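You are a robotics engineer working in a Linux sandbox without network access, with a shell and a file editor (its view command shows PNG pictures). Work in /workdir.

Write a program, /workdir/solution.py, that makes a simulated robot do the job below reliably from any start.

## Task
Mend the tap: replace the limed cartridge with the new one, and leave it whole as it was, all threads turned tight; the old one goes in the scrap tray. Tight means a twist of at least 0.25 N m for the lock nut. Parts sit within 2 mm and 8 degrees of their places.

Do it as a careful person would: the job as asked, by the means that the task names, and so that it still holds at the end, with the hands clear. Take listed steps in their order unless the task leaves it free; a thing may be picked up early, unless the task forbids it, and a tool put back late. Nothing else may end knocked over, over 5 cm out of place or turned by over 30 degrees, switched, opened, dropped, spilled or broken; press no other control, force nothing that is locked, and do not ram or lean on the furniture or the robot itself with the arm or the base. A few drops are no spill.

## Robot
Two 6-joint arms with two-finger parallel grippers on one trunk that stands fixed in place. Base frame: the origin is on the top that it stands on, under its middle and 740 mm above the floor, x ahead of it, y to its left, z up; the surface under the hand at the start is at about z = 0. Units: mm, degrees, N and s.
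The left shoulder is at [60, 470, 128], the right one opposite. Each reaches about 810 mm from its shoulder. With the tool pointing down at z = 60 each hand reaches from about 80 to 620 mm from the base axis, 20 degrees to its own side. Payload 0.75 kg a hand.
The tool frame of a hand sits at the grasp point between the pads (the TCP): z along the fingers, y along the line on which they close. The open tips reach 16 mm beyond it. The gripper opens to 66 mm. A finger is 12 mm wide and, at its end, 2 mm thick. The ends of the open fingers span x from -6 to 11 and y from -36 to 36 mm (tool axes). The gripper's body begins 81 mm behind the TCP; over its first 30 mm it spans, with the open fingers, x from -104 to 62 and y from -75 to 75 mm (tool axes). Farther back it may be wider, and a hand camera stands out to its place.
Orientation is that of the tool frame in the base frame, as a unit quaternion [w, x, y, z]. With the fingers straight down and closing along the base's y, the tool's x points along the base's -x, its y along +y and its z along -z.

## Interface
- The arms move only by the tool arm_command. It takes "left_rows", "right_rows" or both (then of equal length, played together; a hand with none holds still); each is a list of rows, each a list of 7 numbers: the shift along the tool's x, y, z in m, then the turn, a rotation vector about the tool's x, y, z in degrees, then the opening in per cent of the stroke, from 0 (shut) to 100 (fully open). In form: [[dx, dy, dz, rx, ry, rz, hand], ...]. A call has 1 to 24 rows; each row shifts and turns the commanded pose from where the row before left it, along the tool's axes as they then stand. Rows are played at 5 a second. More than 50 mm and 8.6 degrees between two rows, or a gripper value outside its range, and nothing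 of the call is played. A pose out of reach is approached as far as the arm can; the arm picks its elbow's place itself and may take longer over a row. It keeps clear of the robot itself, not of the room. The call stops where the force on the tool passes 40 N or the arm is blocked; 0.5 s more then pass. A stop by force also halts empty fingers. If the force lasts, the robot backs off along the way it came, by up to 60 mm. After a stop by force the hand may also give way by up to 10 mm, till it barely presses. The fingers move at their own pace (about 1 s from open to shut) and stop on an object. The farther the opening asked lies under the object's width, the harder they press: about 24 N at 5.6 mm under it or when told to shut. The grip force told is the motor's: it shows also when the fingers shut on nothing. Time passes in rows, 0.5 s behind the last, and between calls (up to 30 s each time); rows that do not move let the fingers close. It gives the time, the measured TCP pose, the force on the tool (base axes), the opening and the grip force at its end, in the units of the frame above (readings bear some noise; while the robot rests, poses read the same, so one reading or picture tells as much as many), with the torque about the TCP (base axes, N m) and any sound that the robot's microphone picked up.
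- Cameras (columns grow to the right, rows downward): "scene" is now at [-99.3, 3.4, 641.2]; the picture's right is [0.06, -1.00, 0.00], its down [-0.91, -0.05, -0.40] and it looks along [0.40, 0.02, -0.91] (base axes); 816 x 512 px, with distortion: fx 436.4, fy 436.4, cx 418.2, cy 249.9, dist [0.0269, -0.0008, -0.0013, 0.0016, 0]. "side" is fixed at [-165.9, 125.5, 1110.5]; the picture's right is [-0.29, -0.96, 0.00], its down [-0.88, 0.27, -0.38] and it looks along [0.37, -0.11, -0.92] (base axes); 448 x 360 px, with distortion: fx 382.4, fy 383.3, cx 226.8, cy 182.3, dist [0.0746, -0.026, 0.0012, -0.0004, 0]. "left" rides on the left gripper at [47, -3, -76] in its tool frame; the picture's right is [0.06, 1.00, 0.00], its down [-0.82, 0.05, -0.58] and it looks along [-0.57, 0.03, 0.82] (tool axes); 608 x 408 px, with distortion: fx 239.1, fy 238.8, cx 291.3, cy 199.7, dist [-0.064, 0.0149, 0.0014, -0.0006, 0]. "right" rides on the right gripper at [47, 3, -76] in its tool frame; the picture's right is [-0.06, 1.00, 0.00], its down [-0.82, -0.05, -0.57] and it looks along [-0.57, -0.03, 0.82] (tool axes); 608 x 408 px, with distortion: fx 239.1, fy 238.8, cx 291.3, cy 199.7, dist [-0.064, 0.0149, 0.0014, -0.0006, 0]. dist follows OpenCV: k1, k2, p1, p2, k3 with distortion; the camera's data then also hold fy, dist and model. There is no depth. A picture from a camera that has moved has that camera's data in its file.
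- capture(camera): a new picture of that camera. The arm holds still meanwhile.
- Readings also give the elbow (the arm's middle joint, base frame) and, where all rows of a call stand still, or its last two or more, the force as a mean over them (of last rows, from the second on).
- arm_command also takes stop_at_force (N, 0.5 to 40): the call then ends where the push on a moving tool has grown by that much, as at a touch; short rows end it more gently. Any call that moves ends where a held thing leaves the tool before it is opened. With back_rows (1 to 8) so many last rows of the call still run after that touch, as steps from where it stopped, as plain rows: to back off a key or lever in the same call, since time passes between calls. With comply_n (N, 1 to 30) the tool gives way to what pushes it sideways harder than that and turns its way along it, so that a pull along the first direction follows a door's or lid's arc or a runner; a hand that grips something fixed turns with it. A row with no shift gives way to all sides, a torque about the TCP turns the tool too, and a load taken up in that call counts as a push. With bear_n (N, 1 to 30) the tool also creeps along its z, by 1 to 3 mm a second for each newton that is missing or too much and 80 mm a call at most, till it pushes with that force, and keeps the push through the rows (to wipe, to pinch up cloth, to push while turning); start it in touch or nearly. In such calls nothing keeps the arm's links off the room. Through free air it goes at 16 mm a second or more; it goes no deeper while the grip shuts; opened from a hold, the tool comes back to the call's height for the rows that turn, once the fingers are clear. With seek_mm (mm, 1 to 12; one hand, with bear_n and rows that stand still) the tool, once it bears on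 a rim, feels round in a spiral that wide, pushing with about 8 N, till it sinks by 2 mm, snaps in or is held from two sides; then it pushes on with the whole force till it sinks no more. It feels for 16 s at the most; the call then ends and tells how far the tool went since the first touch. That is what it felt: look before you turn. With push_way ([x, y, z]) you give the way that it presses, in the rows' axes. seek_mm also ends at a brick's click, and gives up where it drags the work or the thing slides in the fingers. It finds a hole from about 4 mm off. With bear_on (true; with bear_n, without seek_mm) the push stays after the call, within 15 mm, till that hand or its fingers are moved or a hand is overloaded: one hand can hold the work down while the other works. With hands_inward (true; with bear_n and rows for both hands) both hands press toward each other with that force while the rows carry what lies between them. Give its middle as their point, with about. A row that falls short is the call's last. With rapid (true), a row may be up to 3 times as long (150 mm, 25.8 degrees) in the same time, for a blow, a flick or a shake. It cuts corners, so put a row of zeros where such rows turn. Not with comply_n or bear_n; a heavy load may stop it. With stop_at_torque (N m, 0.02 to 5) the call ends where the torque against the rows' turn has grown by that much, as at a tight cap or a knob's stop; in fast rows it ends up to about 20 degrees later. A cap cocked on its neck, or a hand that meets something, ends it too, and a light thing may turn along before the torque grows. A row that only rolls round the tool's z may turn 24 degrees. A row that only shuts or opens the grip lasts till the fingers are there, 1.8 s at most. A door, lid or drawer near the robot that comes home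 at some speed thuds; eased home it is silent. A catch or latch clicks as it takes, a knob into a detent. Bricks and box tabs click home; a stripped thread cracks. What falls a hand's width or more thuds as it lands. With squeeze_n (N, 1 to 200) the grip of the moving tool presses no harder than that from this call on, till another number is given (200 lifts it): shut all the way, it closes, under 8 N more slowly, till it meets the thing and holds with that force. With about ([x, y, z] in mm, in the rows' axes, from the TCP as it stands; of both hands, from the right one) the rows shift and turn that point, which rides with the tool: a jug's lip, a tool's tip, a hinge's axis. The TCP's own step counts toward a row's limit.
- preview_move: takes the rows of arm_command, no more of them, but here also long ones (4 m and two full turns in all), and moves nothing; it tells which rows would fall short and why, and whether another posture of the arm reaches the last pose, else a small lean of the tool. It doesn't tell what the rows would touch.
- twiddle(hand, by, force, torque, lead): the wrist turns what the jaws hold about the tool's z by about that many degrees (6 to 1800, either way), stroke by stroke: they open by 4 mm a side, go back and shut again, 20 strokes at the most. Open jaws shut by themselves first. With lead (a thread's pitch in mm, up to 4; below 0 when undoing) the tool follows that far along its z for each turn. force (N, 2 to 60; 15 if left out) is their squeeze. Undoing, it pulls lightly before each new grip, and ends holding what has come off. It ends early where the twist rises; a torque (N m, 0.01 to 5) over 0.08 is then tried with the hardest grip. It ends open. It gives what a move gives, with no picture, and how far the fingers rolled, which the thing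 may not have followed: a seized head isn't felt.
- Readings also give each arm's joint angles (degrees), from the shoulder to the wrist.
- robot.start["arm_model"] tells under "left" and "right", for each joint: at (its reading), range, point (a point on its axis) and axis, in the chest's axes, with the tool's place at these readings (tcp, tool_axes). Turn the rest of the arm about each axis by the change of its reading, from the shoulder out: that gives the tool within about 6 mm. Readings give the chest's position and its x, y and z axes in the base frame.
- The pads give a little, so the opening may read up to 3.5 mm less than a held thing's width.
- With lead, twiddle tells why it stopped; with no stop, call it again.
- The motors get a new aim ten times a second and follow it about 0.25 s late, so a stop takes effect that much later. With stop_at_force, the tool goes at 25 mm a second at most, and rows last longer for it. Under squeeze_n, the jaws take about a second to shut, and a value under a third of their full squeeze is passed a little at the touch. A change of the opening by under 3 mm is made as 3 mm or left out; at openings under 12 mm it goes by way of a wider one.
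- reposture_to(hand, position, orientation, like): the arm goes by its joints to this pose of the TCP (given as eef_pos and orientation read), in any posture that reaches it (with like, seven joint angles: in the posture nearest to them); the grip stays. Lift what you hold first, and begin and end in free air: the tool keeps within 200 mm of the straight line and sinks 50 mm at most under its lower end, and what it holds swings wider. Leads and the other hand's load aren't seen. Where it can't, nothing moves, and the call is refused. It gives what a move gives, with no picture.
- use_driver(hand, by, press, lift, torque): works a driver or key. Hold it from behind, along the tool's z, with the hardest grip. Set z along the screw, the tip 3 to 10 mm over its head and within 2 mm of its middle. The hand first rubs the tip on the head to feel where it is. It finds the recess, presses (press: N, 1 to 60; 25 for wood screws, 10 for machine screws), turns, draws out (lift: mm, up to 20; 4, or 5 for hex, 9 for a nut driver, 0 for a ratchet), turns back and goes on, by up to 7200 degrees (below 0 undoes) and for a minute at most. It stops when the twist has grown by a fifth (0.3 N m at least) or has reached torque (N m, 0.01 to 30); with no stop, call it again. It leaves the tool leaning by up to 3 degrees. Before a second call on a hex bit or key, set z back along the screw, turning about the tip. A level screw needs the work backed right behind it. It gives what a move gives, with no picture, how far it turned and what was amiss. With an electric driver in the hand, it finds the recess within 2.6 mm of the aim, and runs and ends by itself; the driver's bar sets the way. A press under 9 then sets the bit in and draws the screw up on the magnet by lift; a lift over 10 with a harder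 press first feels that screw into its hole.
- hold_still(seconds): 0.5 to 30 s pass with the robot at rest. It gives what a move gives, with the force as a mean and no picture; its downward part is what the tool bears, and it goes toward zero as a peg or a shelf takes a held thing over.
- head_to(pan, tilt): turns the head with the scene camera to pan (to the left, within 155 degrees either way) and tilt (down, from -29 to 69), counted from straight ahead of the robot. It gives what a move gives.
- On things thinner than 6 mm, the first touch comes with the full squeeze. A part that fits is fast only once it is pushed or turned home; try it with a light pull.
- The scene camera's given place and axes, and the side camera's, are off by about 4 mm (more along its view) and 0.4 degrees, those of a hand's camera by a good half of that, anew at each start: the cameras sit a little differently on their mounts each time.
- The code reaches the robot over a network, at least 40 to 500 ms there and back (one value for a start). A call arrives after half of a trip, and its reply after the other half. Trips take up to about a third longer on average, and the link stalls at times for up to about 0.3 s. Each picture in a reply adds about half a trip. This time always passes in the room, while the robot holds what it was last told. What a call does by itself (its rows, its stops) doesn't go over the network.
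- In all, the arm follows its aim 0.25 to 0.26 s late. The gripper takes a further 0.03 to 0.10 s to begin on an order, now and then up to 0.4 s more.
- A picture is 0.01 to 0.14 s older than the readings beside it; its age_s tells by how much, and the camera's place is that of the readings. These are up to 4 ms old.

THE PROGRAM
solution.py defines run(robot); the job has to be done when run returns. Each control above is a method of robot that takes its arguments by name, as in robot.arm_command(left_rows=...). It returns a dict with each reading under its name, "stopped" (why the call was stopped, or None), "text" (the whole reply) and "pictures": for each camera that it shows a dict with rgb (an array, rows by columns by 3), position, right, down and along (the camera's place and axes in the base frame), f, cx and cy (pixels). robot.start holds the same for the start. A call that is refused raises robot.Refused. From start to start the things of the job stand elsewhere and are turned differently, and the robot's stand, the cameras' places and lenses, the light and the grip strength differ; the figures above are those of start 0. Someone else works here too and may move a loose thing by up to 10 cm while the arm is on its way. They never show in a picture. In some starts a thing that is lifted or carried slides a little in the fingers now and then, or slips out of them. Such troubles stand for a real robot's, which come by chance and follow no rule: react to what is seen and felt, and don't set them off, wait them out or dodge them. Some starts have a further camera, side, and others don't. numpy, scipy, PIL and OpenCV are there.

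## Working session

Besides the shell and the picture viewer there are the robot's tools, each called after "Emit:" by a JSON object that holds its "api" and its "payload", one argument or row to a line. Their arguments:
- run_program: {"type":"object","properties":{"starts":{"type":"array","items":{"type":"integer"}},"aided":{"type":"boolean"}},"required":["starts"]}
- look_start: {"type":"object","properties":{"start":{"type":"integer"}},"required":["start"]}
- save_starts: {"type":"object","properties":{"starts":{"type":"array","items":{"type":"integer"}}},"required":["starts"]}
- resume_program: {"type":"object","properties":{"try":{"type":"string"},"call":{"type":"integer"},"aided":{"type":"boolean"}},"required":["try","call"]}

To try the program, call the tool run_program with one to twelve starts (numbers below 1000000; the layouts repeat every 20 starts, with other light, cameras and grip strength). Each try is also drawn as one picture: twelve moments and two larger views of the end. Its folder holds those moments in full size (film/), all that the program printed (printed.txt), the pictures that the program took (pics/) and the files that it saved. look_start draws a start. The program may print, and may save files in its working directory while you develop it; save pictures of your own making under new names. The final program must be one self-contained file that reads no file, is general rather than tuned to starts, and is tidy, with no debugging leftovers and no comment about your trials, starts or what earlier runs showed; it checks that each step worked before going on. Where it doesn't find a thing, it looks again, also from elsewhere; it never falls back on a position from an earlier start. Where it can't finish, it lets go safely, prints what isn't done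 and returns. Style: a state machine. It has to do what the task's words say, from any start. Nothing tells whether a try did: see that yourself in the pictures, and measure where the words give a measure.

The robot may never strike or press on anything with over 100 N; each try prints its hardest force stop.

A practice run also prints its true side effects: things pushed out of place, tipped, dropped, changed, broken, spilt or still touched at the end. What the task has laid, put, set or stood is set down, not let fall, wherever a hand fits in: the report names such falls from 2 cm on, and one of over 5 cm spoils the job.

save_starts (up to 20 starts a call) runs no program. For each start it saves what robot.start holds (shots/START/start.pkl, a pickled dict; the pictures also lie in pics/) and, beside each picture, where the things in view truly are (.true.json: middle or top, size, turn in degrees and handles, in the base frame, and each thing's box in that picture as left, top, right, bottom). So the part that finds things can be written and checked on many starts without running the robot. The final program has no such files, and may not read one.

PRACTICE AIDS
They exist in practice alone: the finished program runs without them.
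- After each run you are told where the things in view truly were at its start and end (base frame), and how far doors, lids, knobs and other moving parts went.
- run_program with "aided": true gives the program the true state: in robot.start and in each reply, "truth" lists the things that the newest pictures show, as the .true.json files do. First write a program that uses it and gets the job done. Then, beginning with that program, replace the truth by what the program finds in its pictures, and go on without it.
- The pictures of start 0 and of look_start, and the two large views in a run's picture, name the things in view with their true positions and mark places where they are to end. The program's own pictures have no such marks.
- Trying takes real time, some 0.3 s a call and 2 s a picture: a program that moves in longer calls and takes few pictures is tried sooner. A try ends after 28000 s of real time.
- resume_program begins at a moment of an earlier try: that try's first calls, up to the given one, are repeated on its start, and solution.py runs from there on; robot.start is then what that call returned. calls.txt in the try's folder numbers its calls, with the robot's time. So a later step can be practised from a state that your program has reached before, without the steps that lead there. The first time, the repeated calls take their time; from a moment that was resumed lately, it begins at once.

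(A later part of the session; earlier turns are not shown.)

View /workdir/v/m.png

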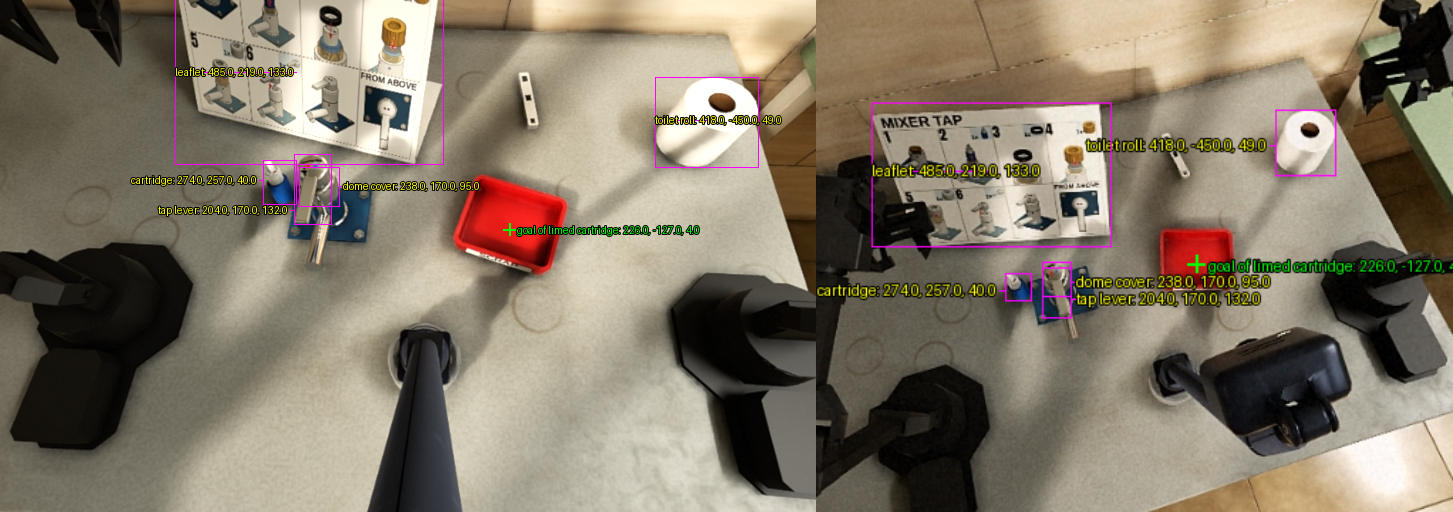

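```bash
cd /workdir && ls && wc -l src/*.py && cp -r src src_v7 && cat header.txt && cat src/a_geom.py
```

```text
__pycache__
build.py
cams.pkl
dev.py
dev_old.py
dots.pkl
e10.py
e2.py
e3.py
e4.py
e5.py
e6.py
e7.py
e8.py
e9.py
ed1.py
fallen.pkl
fingers.pkl
forms.pkl
header.txt
lg.sh
lib0.py
meas.pkl
meas2.pkl
mkplan.py
mont.py
pics
plan.txt
plot.py
runs
shots
show.py
solution.py
solution_v6.py
src
src_old
src_v2
src_v3
src_v4
src_v5
src_v6
start0
sv.py
t1.py
t10.py
t11.py
t12.py
t13.py
t14.py
t15.py
t16.py
t17.py
t18.py
t19.py
t2.py
t20.py
t21.py
t22.py
t23.py
t24.py
t25.py
t26.py
t27.py
t28.py
t29.py
t3.py
t30.py
t31.py
t32.py
t33.py
t34.py
t35.py
t36.py
t37.py
t38.py
t39.py
t4.py
t40.py
t41.py
t42.py
t43.py
t44.py
t45.py
t46.py
t47.py
t5.py
t6.py
t7.py
t8.py
t9.py
tail_dev.py
v
vis.py
x1.py
x2.py
x3.py
x4.py
x_any.py
x_drop.py
x_fall.py
x_high.py
x_hyst.py
x_press.py
x_right.py
x_sab.py
x_tmp.py
  141 src/a_geom.py
  196 src/b_view.py
  286 src/c_hand.py
  432 src/d_parts.py
  163 src/e_table.py
  711 src/f_job.py
 1929 total
"""Mend the tap: take it apart, scrap the limed cartridge, put the new one in and build the tap up again."""
import itertools
import math
from dataclasses import dataclass

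import cv2
import numpy as np
from scipy.ndimage import gaussian_filter1d, map_coordinates
from scipy.optimize import least_squares
from scipy.signal import fftconvolve
from scipy.spatial.transform import Rotation

# ---------------------------------------------------------------- geometry (mm, degrees)

UP = np.array([0.0, 0.0, 1.0])
inv = np.linalg.inv
norm = np.linalg.norm


def rot(vector):
    """Rotation matrix of a rotation vector."""
    return cv2.Rodrigues(np.radians(np.asarray(vector, float)))[0]


def rotvec(matrix):
    return Rotation.from_matrix(matrix).as_rotvec(degrees=True)


def frame(position=(0, 0, 0), axes=None):
    pose = np.eye(4)
    pose[:3, 3] = position
    if axes is not None:
        pose[:3, :3] = axes
    return pose


def nudge(six):
    """The pose of a shift and a rotation vector."""
    return frame(six[:3], rot(six[3:6]))


def apply(pose, points):
    return np.asarray(points, float) @ pose[:3, :3].T + pose[:3, 3]


def squared_up(matrix):
    u, _, v = np.linalg.svd(matrix)
    return u @ v


def wrap(angle):
    return (angle + 180.0) % 360.0 - 180.0


def heading(vector):
    return math.degrees(math.atan2(vector[1], vector[0]))


def unit(angle):
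    return np.array([math.cos(math.radians(angle)), math.sin(math.radians(angle)), 0.0])


def pointing_down(position, yaw, lean=0.0):
    """Tool pose with the fingers down; at yaw 0 the hand camera is on the robot's side."""
    return frame(position, rot([0, 0, yaw]) @ np.diag([-1.0, 1.0, -1.0]) @ rot([0, lean, 0]))


def yaw_of(pose):
    return wrap(heading(pose[:3, 1]) - 90.0)


def shifted(pose, by):
    return frame(by) @ pose


def at_height(pose, z):
    return shifted(pose, [0, 0, z - pose[2, 3]])


def turned(position, yaw):
    return frame(position, rot([0, 0, yaw]))


def levelled(pose):
    return turned(pose[:3, 3], yaw_of(pose))


def tilt_of(pose):
    return math.degrees(math.acos(min(1.0, abs(pose[2, 2]))))


def turn_between(pose, other):
    return norm(rotvec(pose[:3, :3].T @ other[:3, :3]))


def circle(radius, z, count=48):
    angle = np.linspace(0, 2 * np.pi, count, endpoint=False)
    return np.c_[radius * np.cos(angle), radius * np.sin(angle), np.full(count, float(z))]


class Kinematics:
    """The six joints of one arm, from the robot's arm model."""

    def __init__(self, model, chest):
        self.used = [i for i, axis in enumerate(model["axis"]) if any(axis)]
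        self.at = np.array(model["at"])[self.used]
        self.limits = np.array(model["range"])[self.used]
        self.points = np.array(model["point"])[self.used] + chest
        axes = np.array(model["axis"])[self.used]
        self.axes = axes / norm(axes, axis=1)[:, None]
        self.tool = frame(np.array(model["tcp"]) + chest, squared_up(np.array(model["tool_axes"]).T))
        self.shoulder = self.points[1]

    def chain(self, q):
        """The tool's pose, and each joint's place and axis."""
        pose, points, axes = np.eye(4), [], []
        for point, axis, angle in zip(self.points, self.axes, q - self.at):
            points.append(apply(pose, point))
            axes.append(pose[:3, :3] @ axis)
            turn = rot(axis * angle)
            pose = pose @ frame(point - turn @ point, turn)
        return pose @ self.tool, np.array(points), np.array(axes)

    def pose(self, q):
        return self.chain(q)[0]

    def linear(self, q, goal):
        """The Jacobian at q and what is left to the goal."""
        pose, points, axes = self.chain(q)
        jacobian = np.vstack([np.radians(np.cross(axes, pose[:3, 3] - points)).T, axes.T])
        return jacobian, np.r_[goal[:3, 3] - pose[:3, 3], rotvec(goal[:3, :3] @ pose[:3, :3].T)]

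    def solve(self, goal, q):
        """Joint angles near q that reach the goal, or None."""
        for _ in range(40):
            jacobian, left = self.linear(q, goal)
            if norm(left) < 0.005:
                inside = np.all(q > self.limits[:, 0] + 1) and np.all(q < self.limits[:, 1] - 1)
                return q if inside else None
            step = np.linalg.solve(jacobian.T @ jacobian + 1e-4 * np.eye(6), jacobian.T @ left)
            q = q + step * min(1.0, 20.0 / np.abs(step).max())
        return None
```

```bash
cd /workdir && cat src/b_view.py src/c_hand.py
```

```text
# ---------------------------------------------------------------- pictures


class View:
    """A picture with its lens and the camera's pose."""

    def __init__(self, picture, pose=None):
        self.lens = np.array([[picture["f"], 0, picture["cx"]],
                              [0, picture.get("fy", picture["f"]), picture["cy"]], [0, 0, 1.0]])
        self.dist = np.asarray(picture.get("dist", np.zeros(5)), float)
        told = squared_up(np.c_[picture["right"], picture["down"], picture["along"]])
        self.pose = frame(picture["position"], told) if pose is None else pose
        rgb = np.asarray(picture["rgb"], np.float32)
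        self.height, self.width = rgb.shape[:2]
        self.rgb = rgb / self._cast(rgb)
        self.red, self.green, self.blue = (np.ascontiguousarray(self.rgb[..., i]) for i in range(3))
        self.grey = self.rgb.mean(2)
        self.blueness = (self.blue - self.red) / (self.blue + self.red + 20)
        self.vividness = (self.blue - self.green) / (self.blue + self.green + 20) * (self.blueness > 0.25)
        self.redness = (self.red - np.maximum(self.green, self.blue)) / (self.red + self.green + 20)
        self.free = np.ones(self.grey.shape, np.uint8)
        self._slopes = {}

    @staticmethod
    def _cast(rgb):
        """The colour of the grey table, scaled to a mean of one."""
        pixels = rgb[::4, ::4].reshape(-1, 3)
        level = pixels.mean(1, keepdims=True)
        tints = (pixels / (level + 1))[(level[:, 0] > 45) & (level[:, 0] < 235)]
        cast = np.ones(3, np.float32)
        for width in (0.3, 0.15, 0.08):
            near = tints[np.abs(tints - cast).max(1) < width]
            if len(near) > 200:
                cast = np.median(near, 0)
        return cast / cast.mean()

    def slopes(self, sigma):
        """The colours' gradients along columns and rows, on a scale where shadows weigh like light."""
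        if sigma not in self._slopes:
            soft = blurred(np.sqrt(self.rgb + 4), sigma)
            self._slopes[sigma] = cv2.Sobel(soft, -1, 1, 0, scale=1 / 8), cv2.Sobel(soft, -1, 0, 1, scale=1 / 8)
        return self._slopes[sigma]

    def project(self, points, pose=None):
        pose = self.pose if pose is None else pose
        local = (np.asarray(points, float) - pose[:3, 3]) @ pose[:3, :3]
        depth = np.maximum(local[..., 2], 1.0)
        x, y = np.clip(local[..., 0] / depth, -3, 3), np.clip(local[..., 1] / depth, -3, 3)
        k1, k2, p1, p2, k3 = self.dist
        r = x * x + y * y
        scale = 1 + r * (k1 + r * (k2 + r * k3))
        u = x * scale + 2 * p1 * x * y + p2 * (r + 2 * x * x)
        v = y * scale + p1 * (r + 2 * y * y) + 2 * p2 * x * y
        return np.stack([self.lens[0, 0] * u + self.lens[0, 2], self.lens[1, 1] * v + self.lens[1, 2]], -1)

    def on_level(self, pixels, z, pose):
        """Where the pixels' rays meet the level z."""
        flat = cv2.undistortPointsIter(np.asarray(pixels, float).reshape(-1, 1, 2), self.lens, self.dist,
                                       None, None, (3, 30, 1e-8))[:, 0]
        rays, eye = np.c_[flat, np.ones(len(flat))] @ pose[:3, :3].T, pose[:3, 3]
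        return eye + rays * ((z - eye[2]) / np.minimum(rays[:, 2], -1e-3))[:, None]

    def inside(self, pixels, margin=4):
        u, v = pixels[..., 0], pixels[..., 1]
        return (u > margin) & (v > margin) & (u < self.width - 1 - margin) & (v < self.height - 1 - margin)

    def hide_fingers(self, mount, opening):
        for side in (-1, 1):
            points = [tip + way * up for tip, way in finger_lines(side, opening) for up in range(-1, 80, 10)]
            cv2.fillConvexPoly(self.free, cv2.convexHull(self.project(points, mount).astype(np.int32)), 0)
        self.free = cv2.erode(self.free, np.ones((7, 7)))

    def shows(self, pixels):
        """Which pixels are in the picture and not behind a finger."""
        return self.inside(pixels, 1) & (sample(self.free, pixels) > 0)


def sample(image, pixels):
    return map_coordinates(image, [pixels[..., 1], pixels[..., 0]], order=1, mode="nearest")


def blurred(image, sigma):
    return cv2.GaussianBlur(np.asarray(image, np.float32), (0, 0), sigma)


def across_outline(view, camera, points, tangents):
    """The pixels of outline points and the directions across the outline."""
    pixels = view.project(points, camera)
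    along = view.project(points + tangents, camera) - pixels
    return pixels, np.stack([along[..., 1], -along[..., 0]], -1) / (norm(along, axis=-1)[..., None] + 1e-9)


def edge_errors(view, camera, edges):
    points, pixels, across = edges
    return ((view.project(points, camera) - pixels) * across).sum(1)


def tempered(errors, scale):
    """Errors whose squares grow ever more slowly beyond the scale, so that stray edges count for little."""
    return np.sign(errors) * scale * np.sqrt(np.log1p((errors / scale) ** 2))


def finger_lines(side, opening):
    """The far and the near edge of a finger as its hand's camera sees it: each one's tip and way (tool frame)."""
    return (np.array([[-1.65, side * opening / 2, 16], [-0.167, 0, -1]]),
            np.array([[8.69, side * (opening / 2 + 0.78), 16], [0.254, 0.241 * side, -1]]))


def finger_edges(view, mount, opening, reach):
    """Look across the fingers' expected outline for the step from black: (points, pixels, normals)."""
    points, tangents = [], []
    for side in (-1, 1):
        far, near = finger_lines(side, opening)
        end = np.array([[0, side * opening / 2, 16.36], [1, 0, 0]])
        for (tip, way), steps, sense in ((far, range(3, 58, 3), -side), (near, range(3, 36, 2), side),
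                                         (end, range(6), side)):
            points += [tip + way * step for step in steps]
            tangents += [way * sense] * len(steps)
    points = np.array(points)
    start, across = across_outline(view, mount, points, np.array(tangents))
    steps = np.arange(-reach - 3, reach + 1.01, 0.25)
    grey = sample(view.grey, start[:, None] + steps[None, :, None] * across[:, None])
    rise = gaussian_filter1d(grey, 3, axis=1, order=1)[:, 8:]
    peaks = (rise[:, 1:-1] > rise[:, :-2]) & (rise[:, 1:-1] >= rise[:, 2:]) & (rise[:, 1:-1] > 1)
    k = (peaks * rise[:, 1:-1] / (np.maximum.accumulate(grey, 1)[:, 1:-9] + 10)).argmax(1)
    good = peaks.any(1)
    return points[good], (start + steps[k + 9, None] * across)[good], across[good]


PLATE_HALF = (50.0, 65.0)
PLATE_TOP = 5.0


def plate_outline(eye, count=30):
    """Points on the plate's outline as seen from the eye, with outward normals (tap's frame)."""
    points, normals = [], []
    for axis, side in ((0, 1), (0, -1), (1, 1), (1, -1)):
        edge, normal = np.zeros((count, 3)), np.zeros((count, 3))
        edge[:, axis] = side * PLATE_HALF[axis]
        edge[:, 1 - axis] = np.linspace(-1, 1, count) * (PLATE_HALF[1 - axis] - 4)
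        edge[:, 2] = 0.0 if side * eye[axis] > PLATE_HALF[axis] else PLATE_TOP
        normal[:, axis] = side
        points.append(edge)
        normals.append(normal)
    return np.vstack(points), np.vstack(normals)


def plate_edges(view, camera, reach):
    """Look across the expected outline for the step from blue to table: (points, pixels, normals)."""
    points, normals = plate_outline(camera[:3, 3])
    start = view.project(points, camera)
    along = view.project(points + np.cross(normals, UP), camera) - start
    across = np.c_[along[:, 1], -along[:, 0]] / (norm(along, axis=1)[:, None] + 1e-9)
    across *= np.sign(((view.project(points + normals, camera) - start) * across).sum(1))[:, None]
    steps = np.arange(-reach - 4, reach + 4.01, 0.25)
    line = start[:, None] + steps[None, :, None] * across[:, None]
    rise = gaussian_filter1d(np.sqrt(sample(view.red, line) + 10), 3, axis=1, order=1)
    blue = gaussian_filter1d(sample(view.blueness, line), 2, axis=1)
    score = rise * (np.roll(blue, 10, 1) > 0.15) * (np.roll(blue, -10, 1) < 0.1)
    score[:, :16] = score[:, -16:] = 0
    row, k = np.arange(len(start)), score.argmax(1).clip(16, len(steps) - 17)
    before, peak, after = rise[row, k - 1], rise[row, k], rise[row, k + 1]
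    offset = steps[k] + 0.25 * (before - after) / (2 * (before - 2 * peak + after) - 1e-9)
    pixels = start + offset[:, None] * across
    good = (score[row, k] > 0.04) & (peak >= before) & (peak >= after) & view.inside(pixels)
    return points[good], pixels[good], across[good]


def track_plate(view, camera, search):
    """The plate's edges, found within `search` pixels of where the camera (tap's frame) expects them."""
    points, normals = plate_outline(camera[:3, 3])
    blue = blurred(view.blueness > 0.15, 1.5)
    span = np.arange(-search, search + 1, 2.0)
    shifts = np.stack(np.meshgrid(span, span), -1).reshape(-1, 1, 2)
    best = -np.inf, camera
    for yaw in (-6, -3, 0, 3, 6):
        trial = turned((0, 0, 0), yaw) @ camera
        scores = sum(weight * sample(blue, view.project(points + out * normals, trial) + shifts).sum(1)
                     for out, weight in ((-3, 1.0), (3, -1.0), (12, -0.5)))
        if scores.max() > best[0]:
            centre = view.project([0.0, 0.0, 0.0], trial) + shifts[scores.argmax(), 0]
            best = scores.max(), shifted(trial, -view.on_level(centre, 0.0, trial)[0])
    camera = best[1]
    change = np.zeros(6)
    for reach in (8, 4, 2):
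        edges = plate_edges(view, nudge(change) @ camera, reach)
        if len(edges[0]) < 15:
            return None
        change = least_squares(
            lambda x: np.r_[tempered(edge_errors(view, nudge(x) @ camera, edges), 0.5), x[:3] / 20, x[3:] / 6], change).x
    camera = nudge(change) @ camera
    good = np.abs(edge_errors(view, camera, edges)) < 0.8
    return (tuple(part[good] for part in edges), camera) if good.sum() >= 25 else None



# ---------------------------------------------------------------- one arm

STROKE = 66.0
TIPS = 16.0          # how far the fingers reach beyond the TCP
PADS = np.array([1.5, 0.0, 10.0])   # the middle between the pads, in the tool frame
TRAVEL = 182.0       # TCP height at which the hand and its load clear the tap
TRUNK_ROOM = 175.0   # the hand keeps this far from the trunk's axis on its way
ROLL_LIMIT = 160.0
FRICTION_PLAY = np.array([0.32, 0.50, 0.40, 0.06, 0.06, 0.28])   # command lead that a joint needs to move
JOINT_GIVE = np.array([0.72, 0.72, 0.72, 1.4, 1.4, 4.0])         # degrees of lead for each N m that friction shows
PUSH_SHARE = np.array([0.26, 0.26, 0.26, 1.0, 1.0, 1.0])         # a push on the tool takes this share of that lead
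CAMERA_MOUNT = {"left": nudge([47.0, -2.7, -75.65, -28.1, -26.48, 83.59]),
                "right": nudge([47.0, 2.75, -75.1, -26.93, -28.55, 90.2])}
MOUNT_PLAY = np.array([1.2, 1.2, 2.5, 0.25, 0.25, 0.25])


class Trouble(Exception):
    """A step that did not work."""


class Slip(Trouble):
    """A part got away from the fingers."""


def hand_points(opening):
    """Points round the two tapering fingers, the camera, the gripper's body and the wrist (tool frame)."""
    fingers = [[x, side * y, TIPS - up] for side in (-1, 1) for up in range(0, 98, 12)
               for x in (-5 - 0.13 * up, 10 + 0.32 * up) for y in (opening / 2, opening / 2 + 3 + 0.42 * up)]
    body = [[x, y, -81.0] for x in np.linspace(-104, 72, 8) for y in np.linspace(-75, 75, 7)]
    camera = [[x, y, -62.0] for x in (40, 72) for y in (-22, 22)]
    wrist = [circle(55, z, 8) for z in range(-110, -261, -30)]
    return np.vstack([fingers, body, camera, *wrist])


class Hand:
    """An arm that is told true poses: it makes up for joint offsets and friction."""

    def __init__(self, robot, side):
        self.robot, self.side = robot, side
        self.arm = Kinematics(robot.start["arm_model"][side], np.array(robot.start["chest position"]))
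        self.offsets = np.zeros(6)
        self.mount = CAMERA_MOUNT[side]
        self.fingers = None   # a picture of the open fingers, and their edges in it
        self.doubt = 12.0     # how far the height of what its camera sees may be off
        self.load = None      # the part that it holds,
        self.clasp = 0.0      # and the opening that it took it with
        self.read(robot.start)
        self.lead = np.zeros(6)
        self.opening = min(STROKE, self.width + 0.5)

    def read(self, reply):
        def value(name):
            return np.array(reply[f"{self.side}_{name}"], float)

        self.reply = reply
        w, x, y, z = value("orientation")
        told = frame(value("eef_pos"), Rotation.from_quat([x, y, z, w]).as_matrix())
        angles = value("joint angles")[self.arm.used]
        jacobian, left = self.arm.linear(angles, told)
        weight = np.array([8.0, 8, 8, 20, 20, 20])
        self.q = angles + np.linalg.lstsq(np.vstack([jacobian * weight[:, None], 25 * np.eye(6)]),
                                          np.r_[left * weight, np.zeros(6)], rcond=None)[0]
        self.force, self.moment = value("force"), value("moment")
        self.width = float(value("gripper_width"))

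    @property
    def pose(self):
        return self.arm.pose(self.q + self.offsets)

    @property
    def position(self):
        return self.pose[:3, 3]

    @property
    def cruise(self):
        """The height at which the hand and its load clear the tap."""
        return TRAVEL if self.load is None else max(TRAVEL, 114 + self.load.held[2, 3])

    def correct_height(self, by):
        """Take the hand to be that much higher than was thought."""
        self.offsets = self.arm.solve(shifted(self.pose, by * UP), self.q + self.offsets) - self.q

    def felt_lead(self):
        """How far each joint's command lies ahead of the joint, from the motors' torque."""
        _, points, axes = self.arm.chain(self.q)
        torque = (axes * (np.cross((points[4] - points) / 1000, self.force) + self.moment)).sum(1)
        lead = JOINT_GIVE * np.abs(torque)
        return -np.sign(torque) * np.maximum(np.minimum(lead, FRICTION_PLAY), PUSH_SHARE * lead)

    def reckon(self, lead):
        """Trust a reckoned lead, within the friction's play, unless the torque shows a push."""
        felt = self.felt_lead()
        pushed = np.abs(felt) > FRICTION_PLAY + 0.6 * PUSH_SHARE
        self.lead = np.where(pushed, felt, np.clip(lead, -FRICTION_PLAY, FRICTION_PLAY))

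    def look(self):
        """A picture from the hand's camera, taken when the arm has come to rest."""
        command = self.q + self.lead
        self.read(self.robot.hold_still(seconds=1.0))
        self.lead = command - self.q
        view = View(self.robot.capture(camera=self.side)["pictures"][self.side], self.pose @ self.mount)
        view.q = self.q
        view.hide_fingers(self.mount, self.width)
        return view

    def mount_errors(self, change, scale=0.5):
        """How badly a change of the camera's mount fits the fingers' edges and the mount's play."""
        view, edges = self.fingers
        errors = edge_errors(view, CAMERA_MOUNT[self.side] @ nudge(change), edges)
        return np.r_[tempered(errors, scale), 0.4 * change / MOUNT_PLAY]

    def find_mount(self):
        """Find out how the camera sits on the hand, from where it sees the open fingers."""
        self.grip(STROKE)
        view, change = self.look(), np.zeros(6)
        for reach in (14, 6, 2.5):
            self.fingers = view, finger_edges(view, CAMERA_MOUNT[self.side] @ nudge(change), STROKE, reach)
            change = least_squares(self.mount_errors, change, args=(reach / 4,)).x
        self.mount = CAMERA_MOUNT[self.side] @ nudge(change)

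    def joints_for(self, goal):
        """Joint readings for a true pose, with the wrist's roll in its range; None if out of reach."""
        q = self.q + self.offsets
        swing = wrap(heading(goal[:3, 3] - self.arm.shoulder) - heading(self.position - self.arm.shoulder))
        turn = wrap(yaw_of(goal) - yaw_of(self.pose))
        q[0] += swing * np.sign(self.arm.axes[0, 2])
        q[5] = wrap(q[5] + (turn - swing) * np.sign(self.arm.axes[5, 2]))
        q = self.arm.solve(goal, q)
        return None if q is None or q[2] < 14 else q - self.offsets

    def reaches(self, goal):
        """Whether the hand gets to the goal, and can come down to it, without leaning and with roll to spare."""
        joints = [self.joints_for(shifted(goal, z * UP)) for z in (0, 45)]
        return all(q is not None and abs(q[5]) < ROLL_LIMIT for q in joints)

    def joints_leaning(self, goal):
        """Joint readings for the goal, with the tool leaning outwards by as little as it takes to get there."""
        axis = np.cross(unit(heading(goal[:3, 3] - self.arm.shoulder)), UP)
        for lean in range(0, 31, 2):
            q = self.joints_for(frame(goal[:3, 3], rot(lean * axis) @ goal[:3, :3]))
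            if q is not None:
                return q
        return None

    def path(self, goals, step):
        """Joint readings along straight lines through the goals, or in a bow round the trunk."""
        q, pose, path = self.q, self.pose, []
        for goal in goals:
            end = self.joints_leaning(goal)
            if end is None:
                raise Trouble("a place is out of reach")
            shift = goal[:3, 3] - pose[:3, 3]
            count = max(1, math.ceil(norm(shift) / step), math.ceil(np.abs(end - q).max() / 6.0))
            room = min(TRUNK_ROOM, norm(pose[:2, 3]), norm(goal[:2, 3]))
            for i in range(1, count + 1):
                between, place = q + (end - q) * i / count, pose[:3, 3] + shift * i / count
                place[:2] *= max(1.0, room / norm(place[:2]))
                axes = self.arm.pose(between + self.offsets)[:3, :3]
                straight = self.arm.solve(frame(place, axes), between + self.offsets)
                path.append(between if straight is None else straight - self.offsets)
            q, pose = end, goal
        return path

    def send(self, rows, opening=None, **options):
        """Play rows, and then move the fingers if an opening is given. Returns why it stopped, if it did."""
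        rows = [[*map(float, row), float(100 * self.opening / STROKE)] for row in rows]
        if opening is not None:
            self.opening = float(min(STROKE, opening))
            rows += [[0.0] * 6 + [100 * self.opening / STROKE]] * 2
        self.read(self.robot.arm_command(**{f"{self.side}_rows": rows}, **options))
        self.lead = np.zeros(6) if "bear_n" in options else self.felt_lead()
        stopped = self.reply["stopped"]
        if self.load is not None and (self.width < 0.85 * self.clasp or "left the tool" in str(stopped)):
            raise Slip(f"the {self.load.name} slipped")
        return stopped or next((name for name in self.reply if "out of reach" in name), None)

    def play(self, commands, **options):
        """Play joint commands as rows."""
        aim, rows, reached = self.q + self.lead, [], []
        for command in commands:
            for parts in itertools.count(1):
                stations = [aim + (command - aim) * i / parts for i in range(parts + 1)]
                steps = [inv(self.arm.pose(a)) @ self.arm.pose(b) for a, b in zip(stations, stations[1:])]
                if all(norm(s[:3, 3]) < 49 and norm(rotvec(s[:3, :3])) < 8.5 for s in steps):
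                    break
            rows += [[*(s[:3, 3] / 1000), *rotvec(s[:3, :3])] for s in steps]
            reached += stations[1:]
            aim = command
        for first in range(0, len(rows), 24):
            stopped = self.send(rows[first:first + 24], **options)
            if stopped:
                return stopped
        self.lead = aim - self.q
        return None

    def move(self, *goals, step=30.0, **options):
        """Go through the goals, each joint's command leading it by its friction. Returns why it stopped."""
        start, mark, way = self.q, self.q.copy(), np.zeros(6)
        lead, commands = np.clip(self.lead, -FRICTION_PLAY, FRICTION_PLAY), []
        for q in self.path(goals, step):
            moves = np.abs(q - mark) > 0.04
            way[moves], mark[moves] = np.sign(q - mark)[moves], q[moves]
            commands.append(q + np.where(way == 0, lead, way * FRICTION_PLAY))
        stopped = self.play(commands, **options)
        if not stopped:
            followed = (self.q - start) * way > 0.03
            self.reckon(self.lead + 0.6 * followed * (way * FRICTION_PLAY - self.lead))
        return stopped

    def feel(self, goal, force=12.0, step=8.0):
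        """Go slowly to the goal, more firmly after a stop, which friction may cause. Returns whether it got there."""
        for more in (0, 3, 7, 12):
            before = self.position
            stopped = self.move(goal, step=step, stop_at_force=force + more)
            if not stopped or (more > 3 and norm(self.position - before) < 2):
                break
        return abs(self.position[2] - goal[2, 3]) < (4 if stopped else 9)

    def aimed(self, q, point, aim):
        """The command for the joints q, with the wrist, which has little friction, steering a point over the aim."""
        pose, points, axes = self.arm.chain(q + self.offsets)
        tip = apply(pose, point)
        sway = np.radians(np.cross(axes[3:5], tip - points[3:5]))[:, :2].T
        command = q + self.lead
        command[3:5] = q[3:5] + np.linalg.solve(sway, (aim - tip)[:2])
        return command

    def lower(self, aim, point=(0, 0, 0)):
        """Let a point of the tool sink to the aim in small steps. Returns whether it got there without resting."""
        behind, free = 0.0, np.clip(abs(self.force[2]), 2.0, 8.0)
        for step in range(30):
            tip = apply(self.pose, point)
            drop = np.clip(tip[2] - aim[2], 0, 2.5)
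            if drop < 0.7 and (step > 1 or norm((tip - aim)[:2]) < 0.6):
                return True
            q = self.arm.solve(shifted(self.pose, -drop * UP), self.q + self.offsets)
            if q is None or self.play([self.aimed(q - self.offsets, point, aim)] * 2):
                break
            sunk = tip[2] - apply(self.pose, point)[2]
            behind = max(0.0, behind + drop - sunk)
            if behind > 13 or (behind > 2.5 and sunk < 0.6 and self.force[2] > free + 5):
                break
        return False

    def grope(self, aim, point, radius, twist):
        """Rub a point of the tool lightly round the aim in a spiral, and roll the wrist there and back."""
        commands = []
        for i in range(1, 24):
            q = self.q + [0, 0, 0, 0, 0, twist * math.sin(2 * math.pi * i / 23)]
            commands.append(self.aimed(q, point, aim + radius * min(i / 16, (23 - i) / 7) * unit(52 * i)))
        self.play(commands, bear_n=1.8)
        self.lead = np.zeros(6)

    def rise(self, z=None):
        """Go straight up to that height, or else to the one for travelling."""
        goal = at_height(self.pose, z or self.cruise)
        if goal[2, 3] - self.position[2] > 8 and self.move(shifted(self.pose, 6 * UP), goal, step=10):
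            raise Trouble("the hand is held down")

    def travel(self, goal):
        """Rise, and go across to the goal, or to above it if it is too low to travel to."""
        self.rise()
        goal = at_height(goal, max(goal[2, 3], self.cruise))
        if self.move(goal, goal) and norm(self.position - goal[:3, 3]) > 12:
            raise Trouble("the hand was stopped on its way")

    def bear(self, force, depth, **options):
        """Creep down, by about that depth at the most, till the tool presses with that force."""
        self.send([[0.0] * 6] * min(24, 2 + math.ceil(depth / 3)), bear_n=force, **options)

    def roll(self, by, rate, **options):
        """Turn the wrist, clockwise as seen from above. Returns why it stopped, if it did."""
        count = math.ceil(abs(by) / rate)
        for first in range(0, count, 24):
            stopped = self.send([[0, 0, 0, 0, 0, by / count]] * min(24, count - first), **options)
            if stopped:
                return stopped
        return None

    def grip(self, opening):
        """Move the fingers. Before they take or let go, the command's lead is taken back, lest the arm creep on."""
        command = self.q if 0 in (opening, self.opening) else self.q + self.lead
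        self.play([command], opening=opening)
        self.reckon(command - self.q)
```

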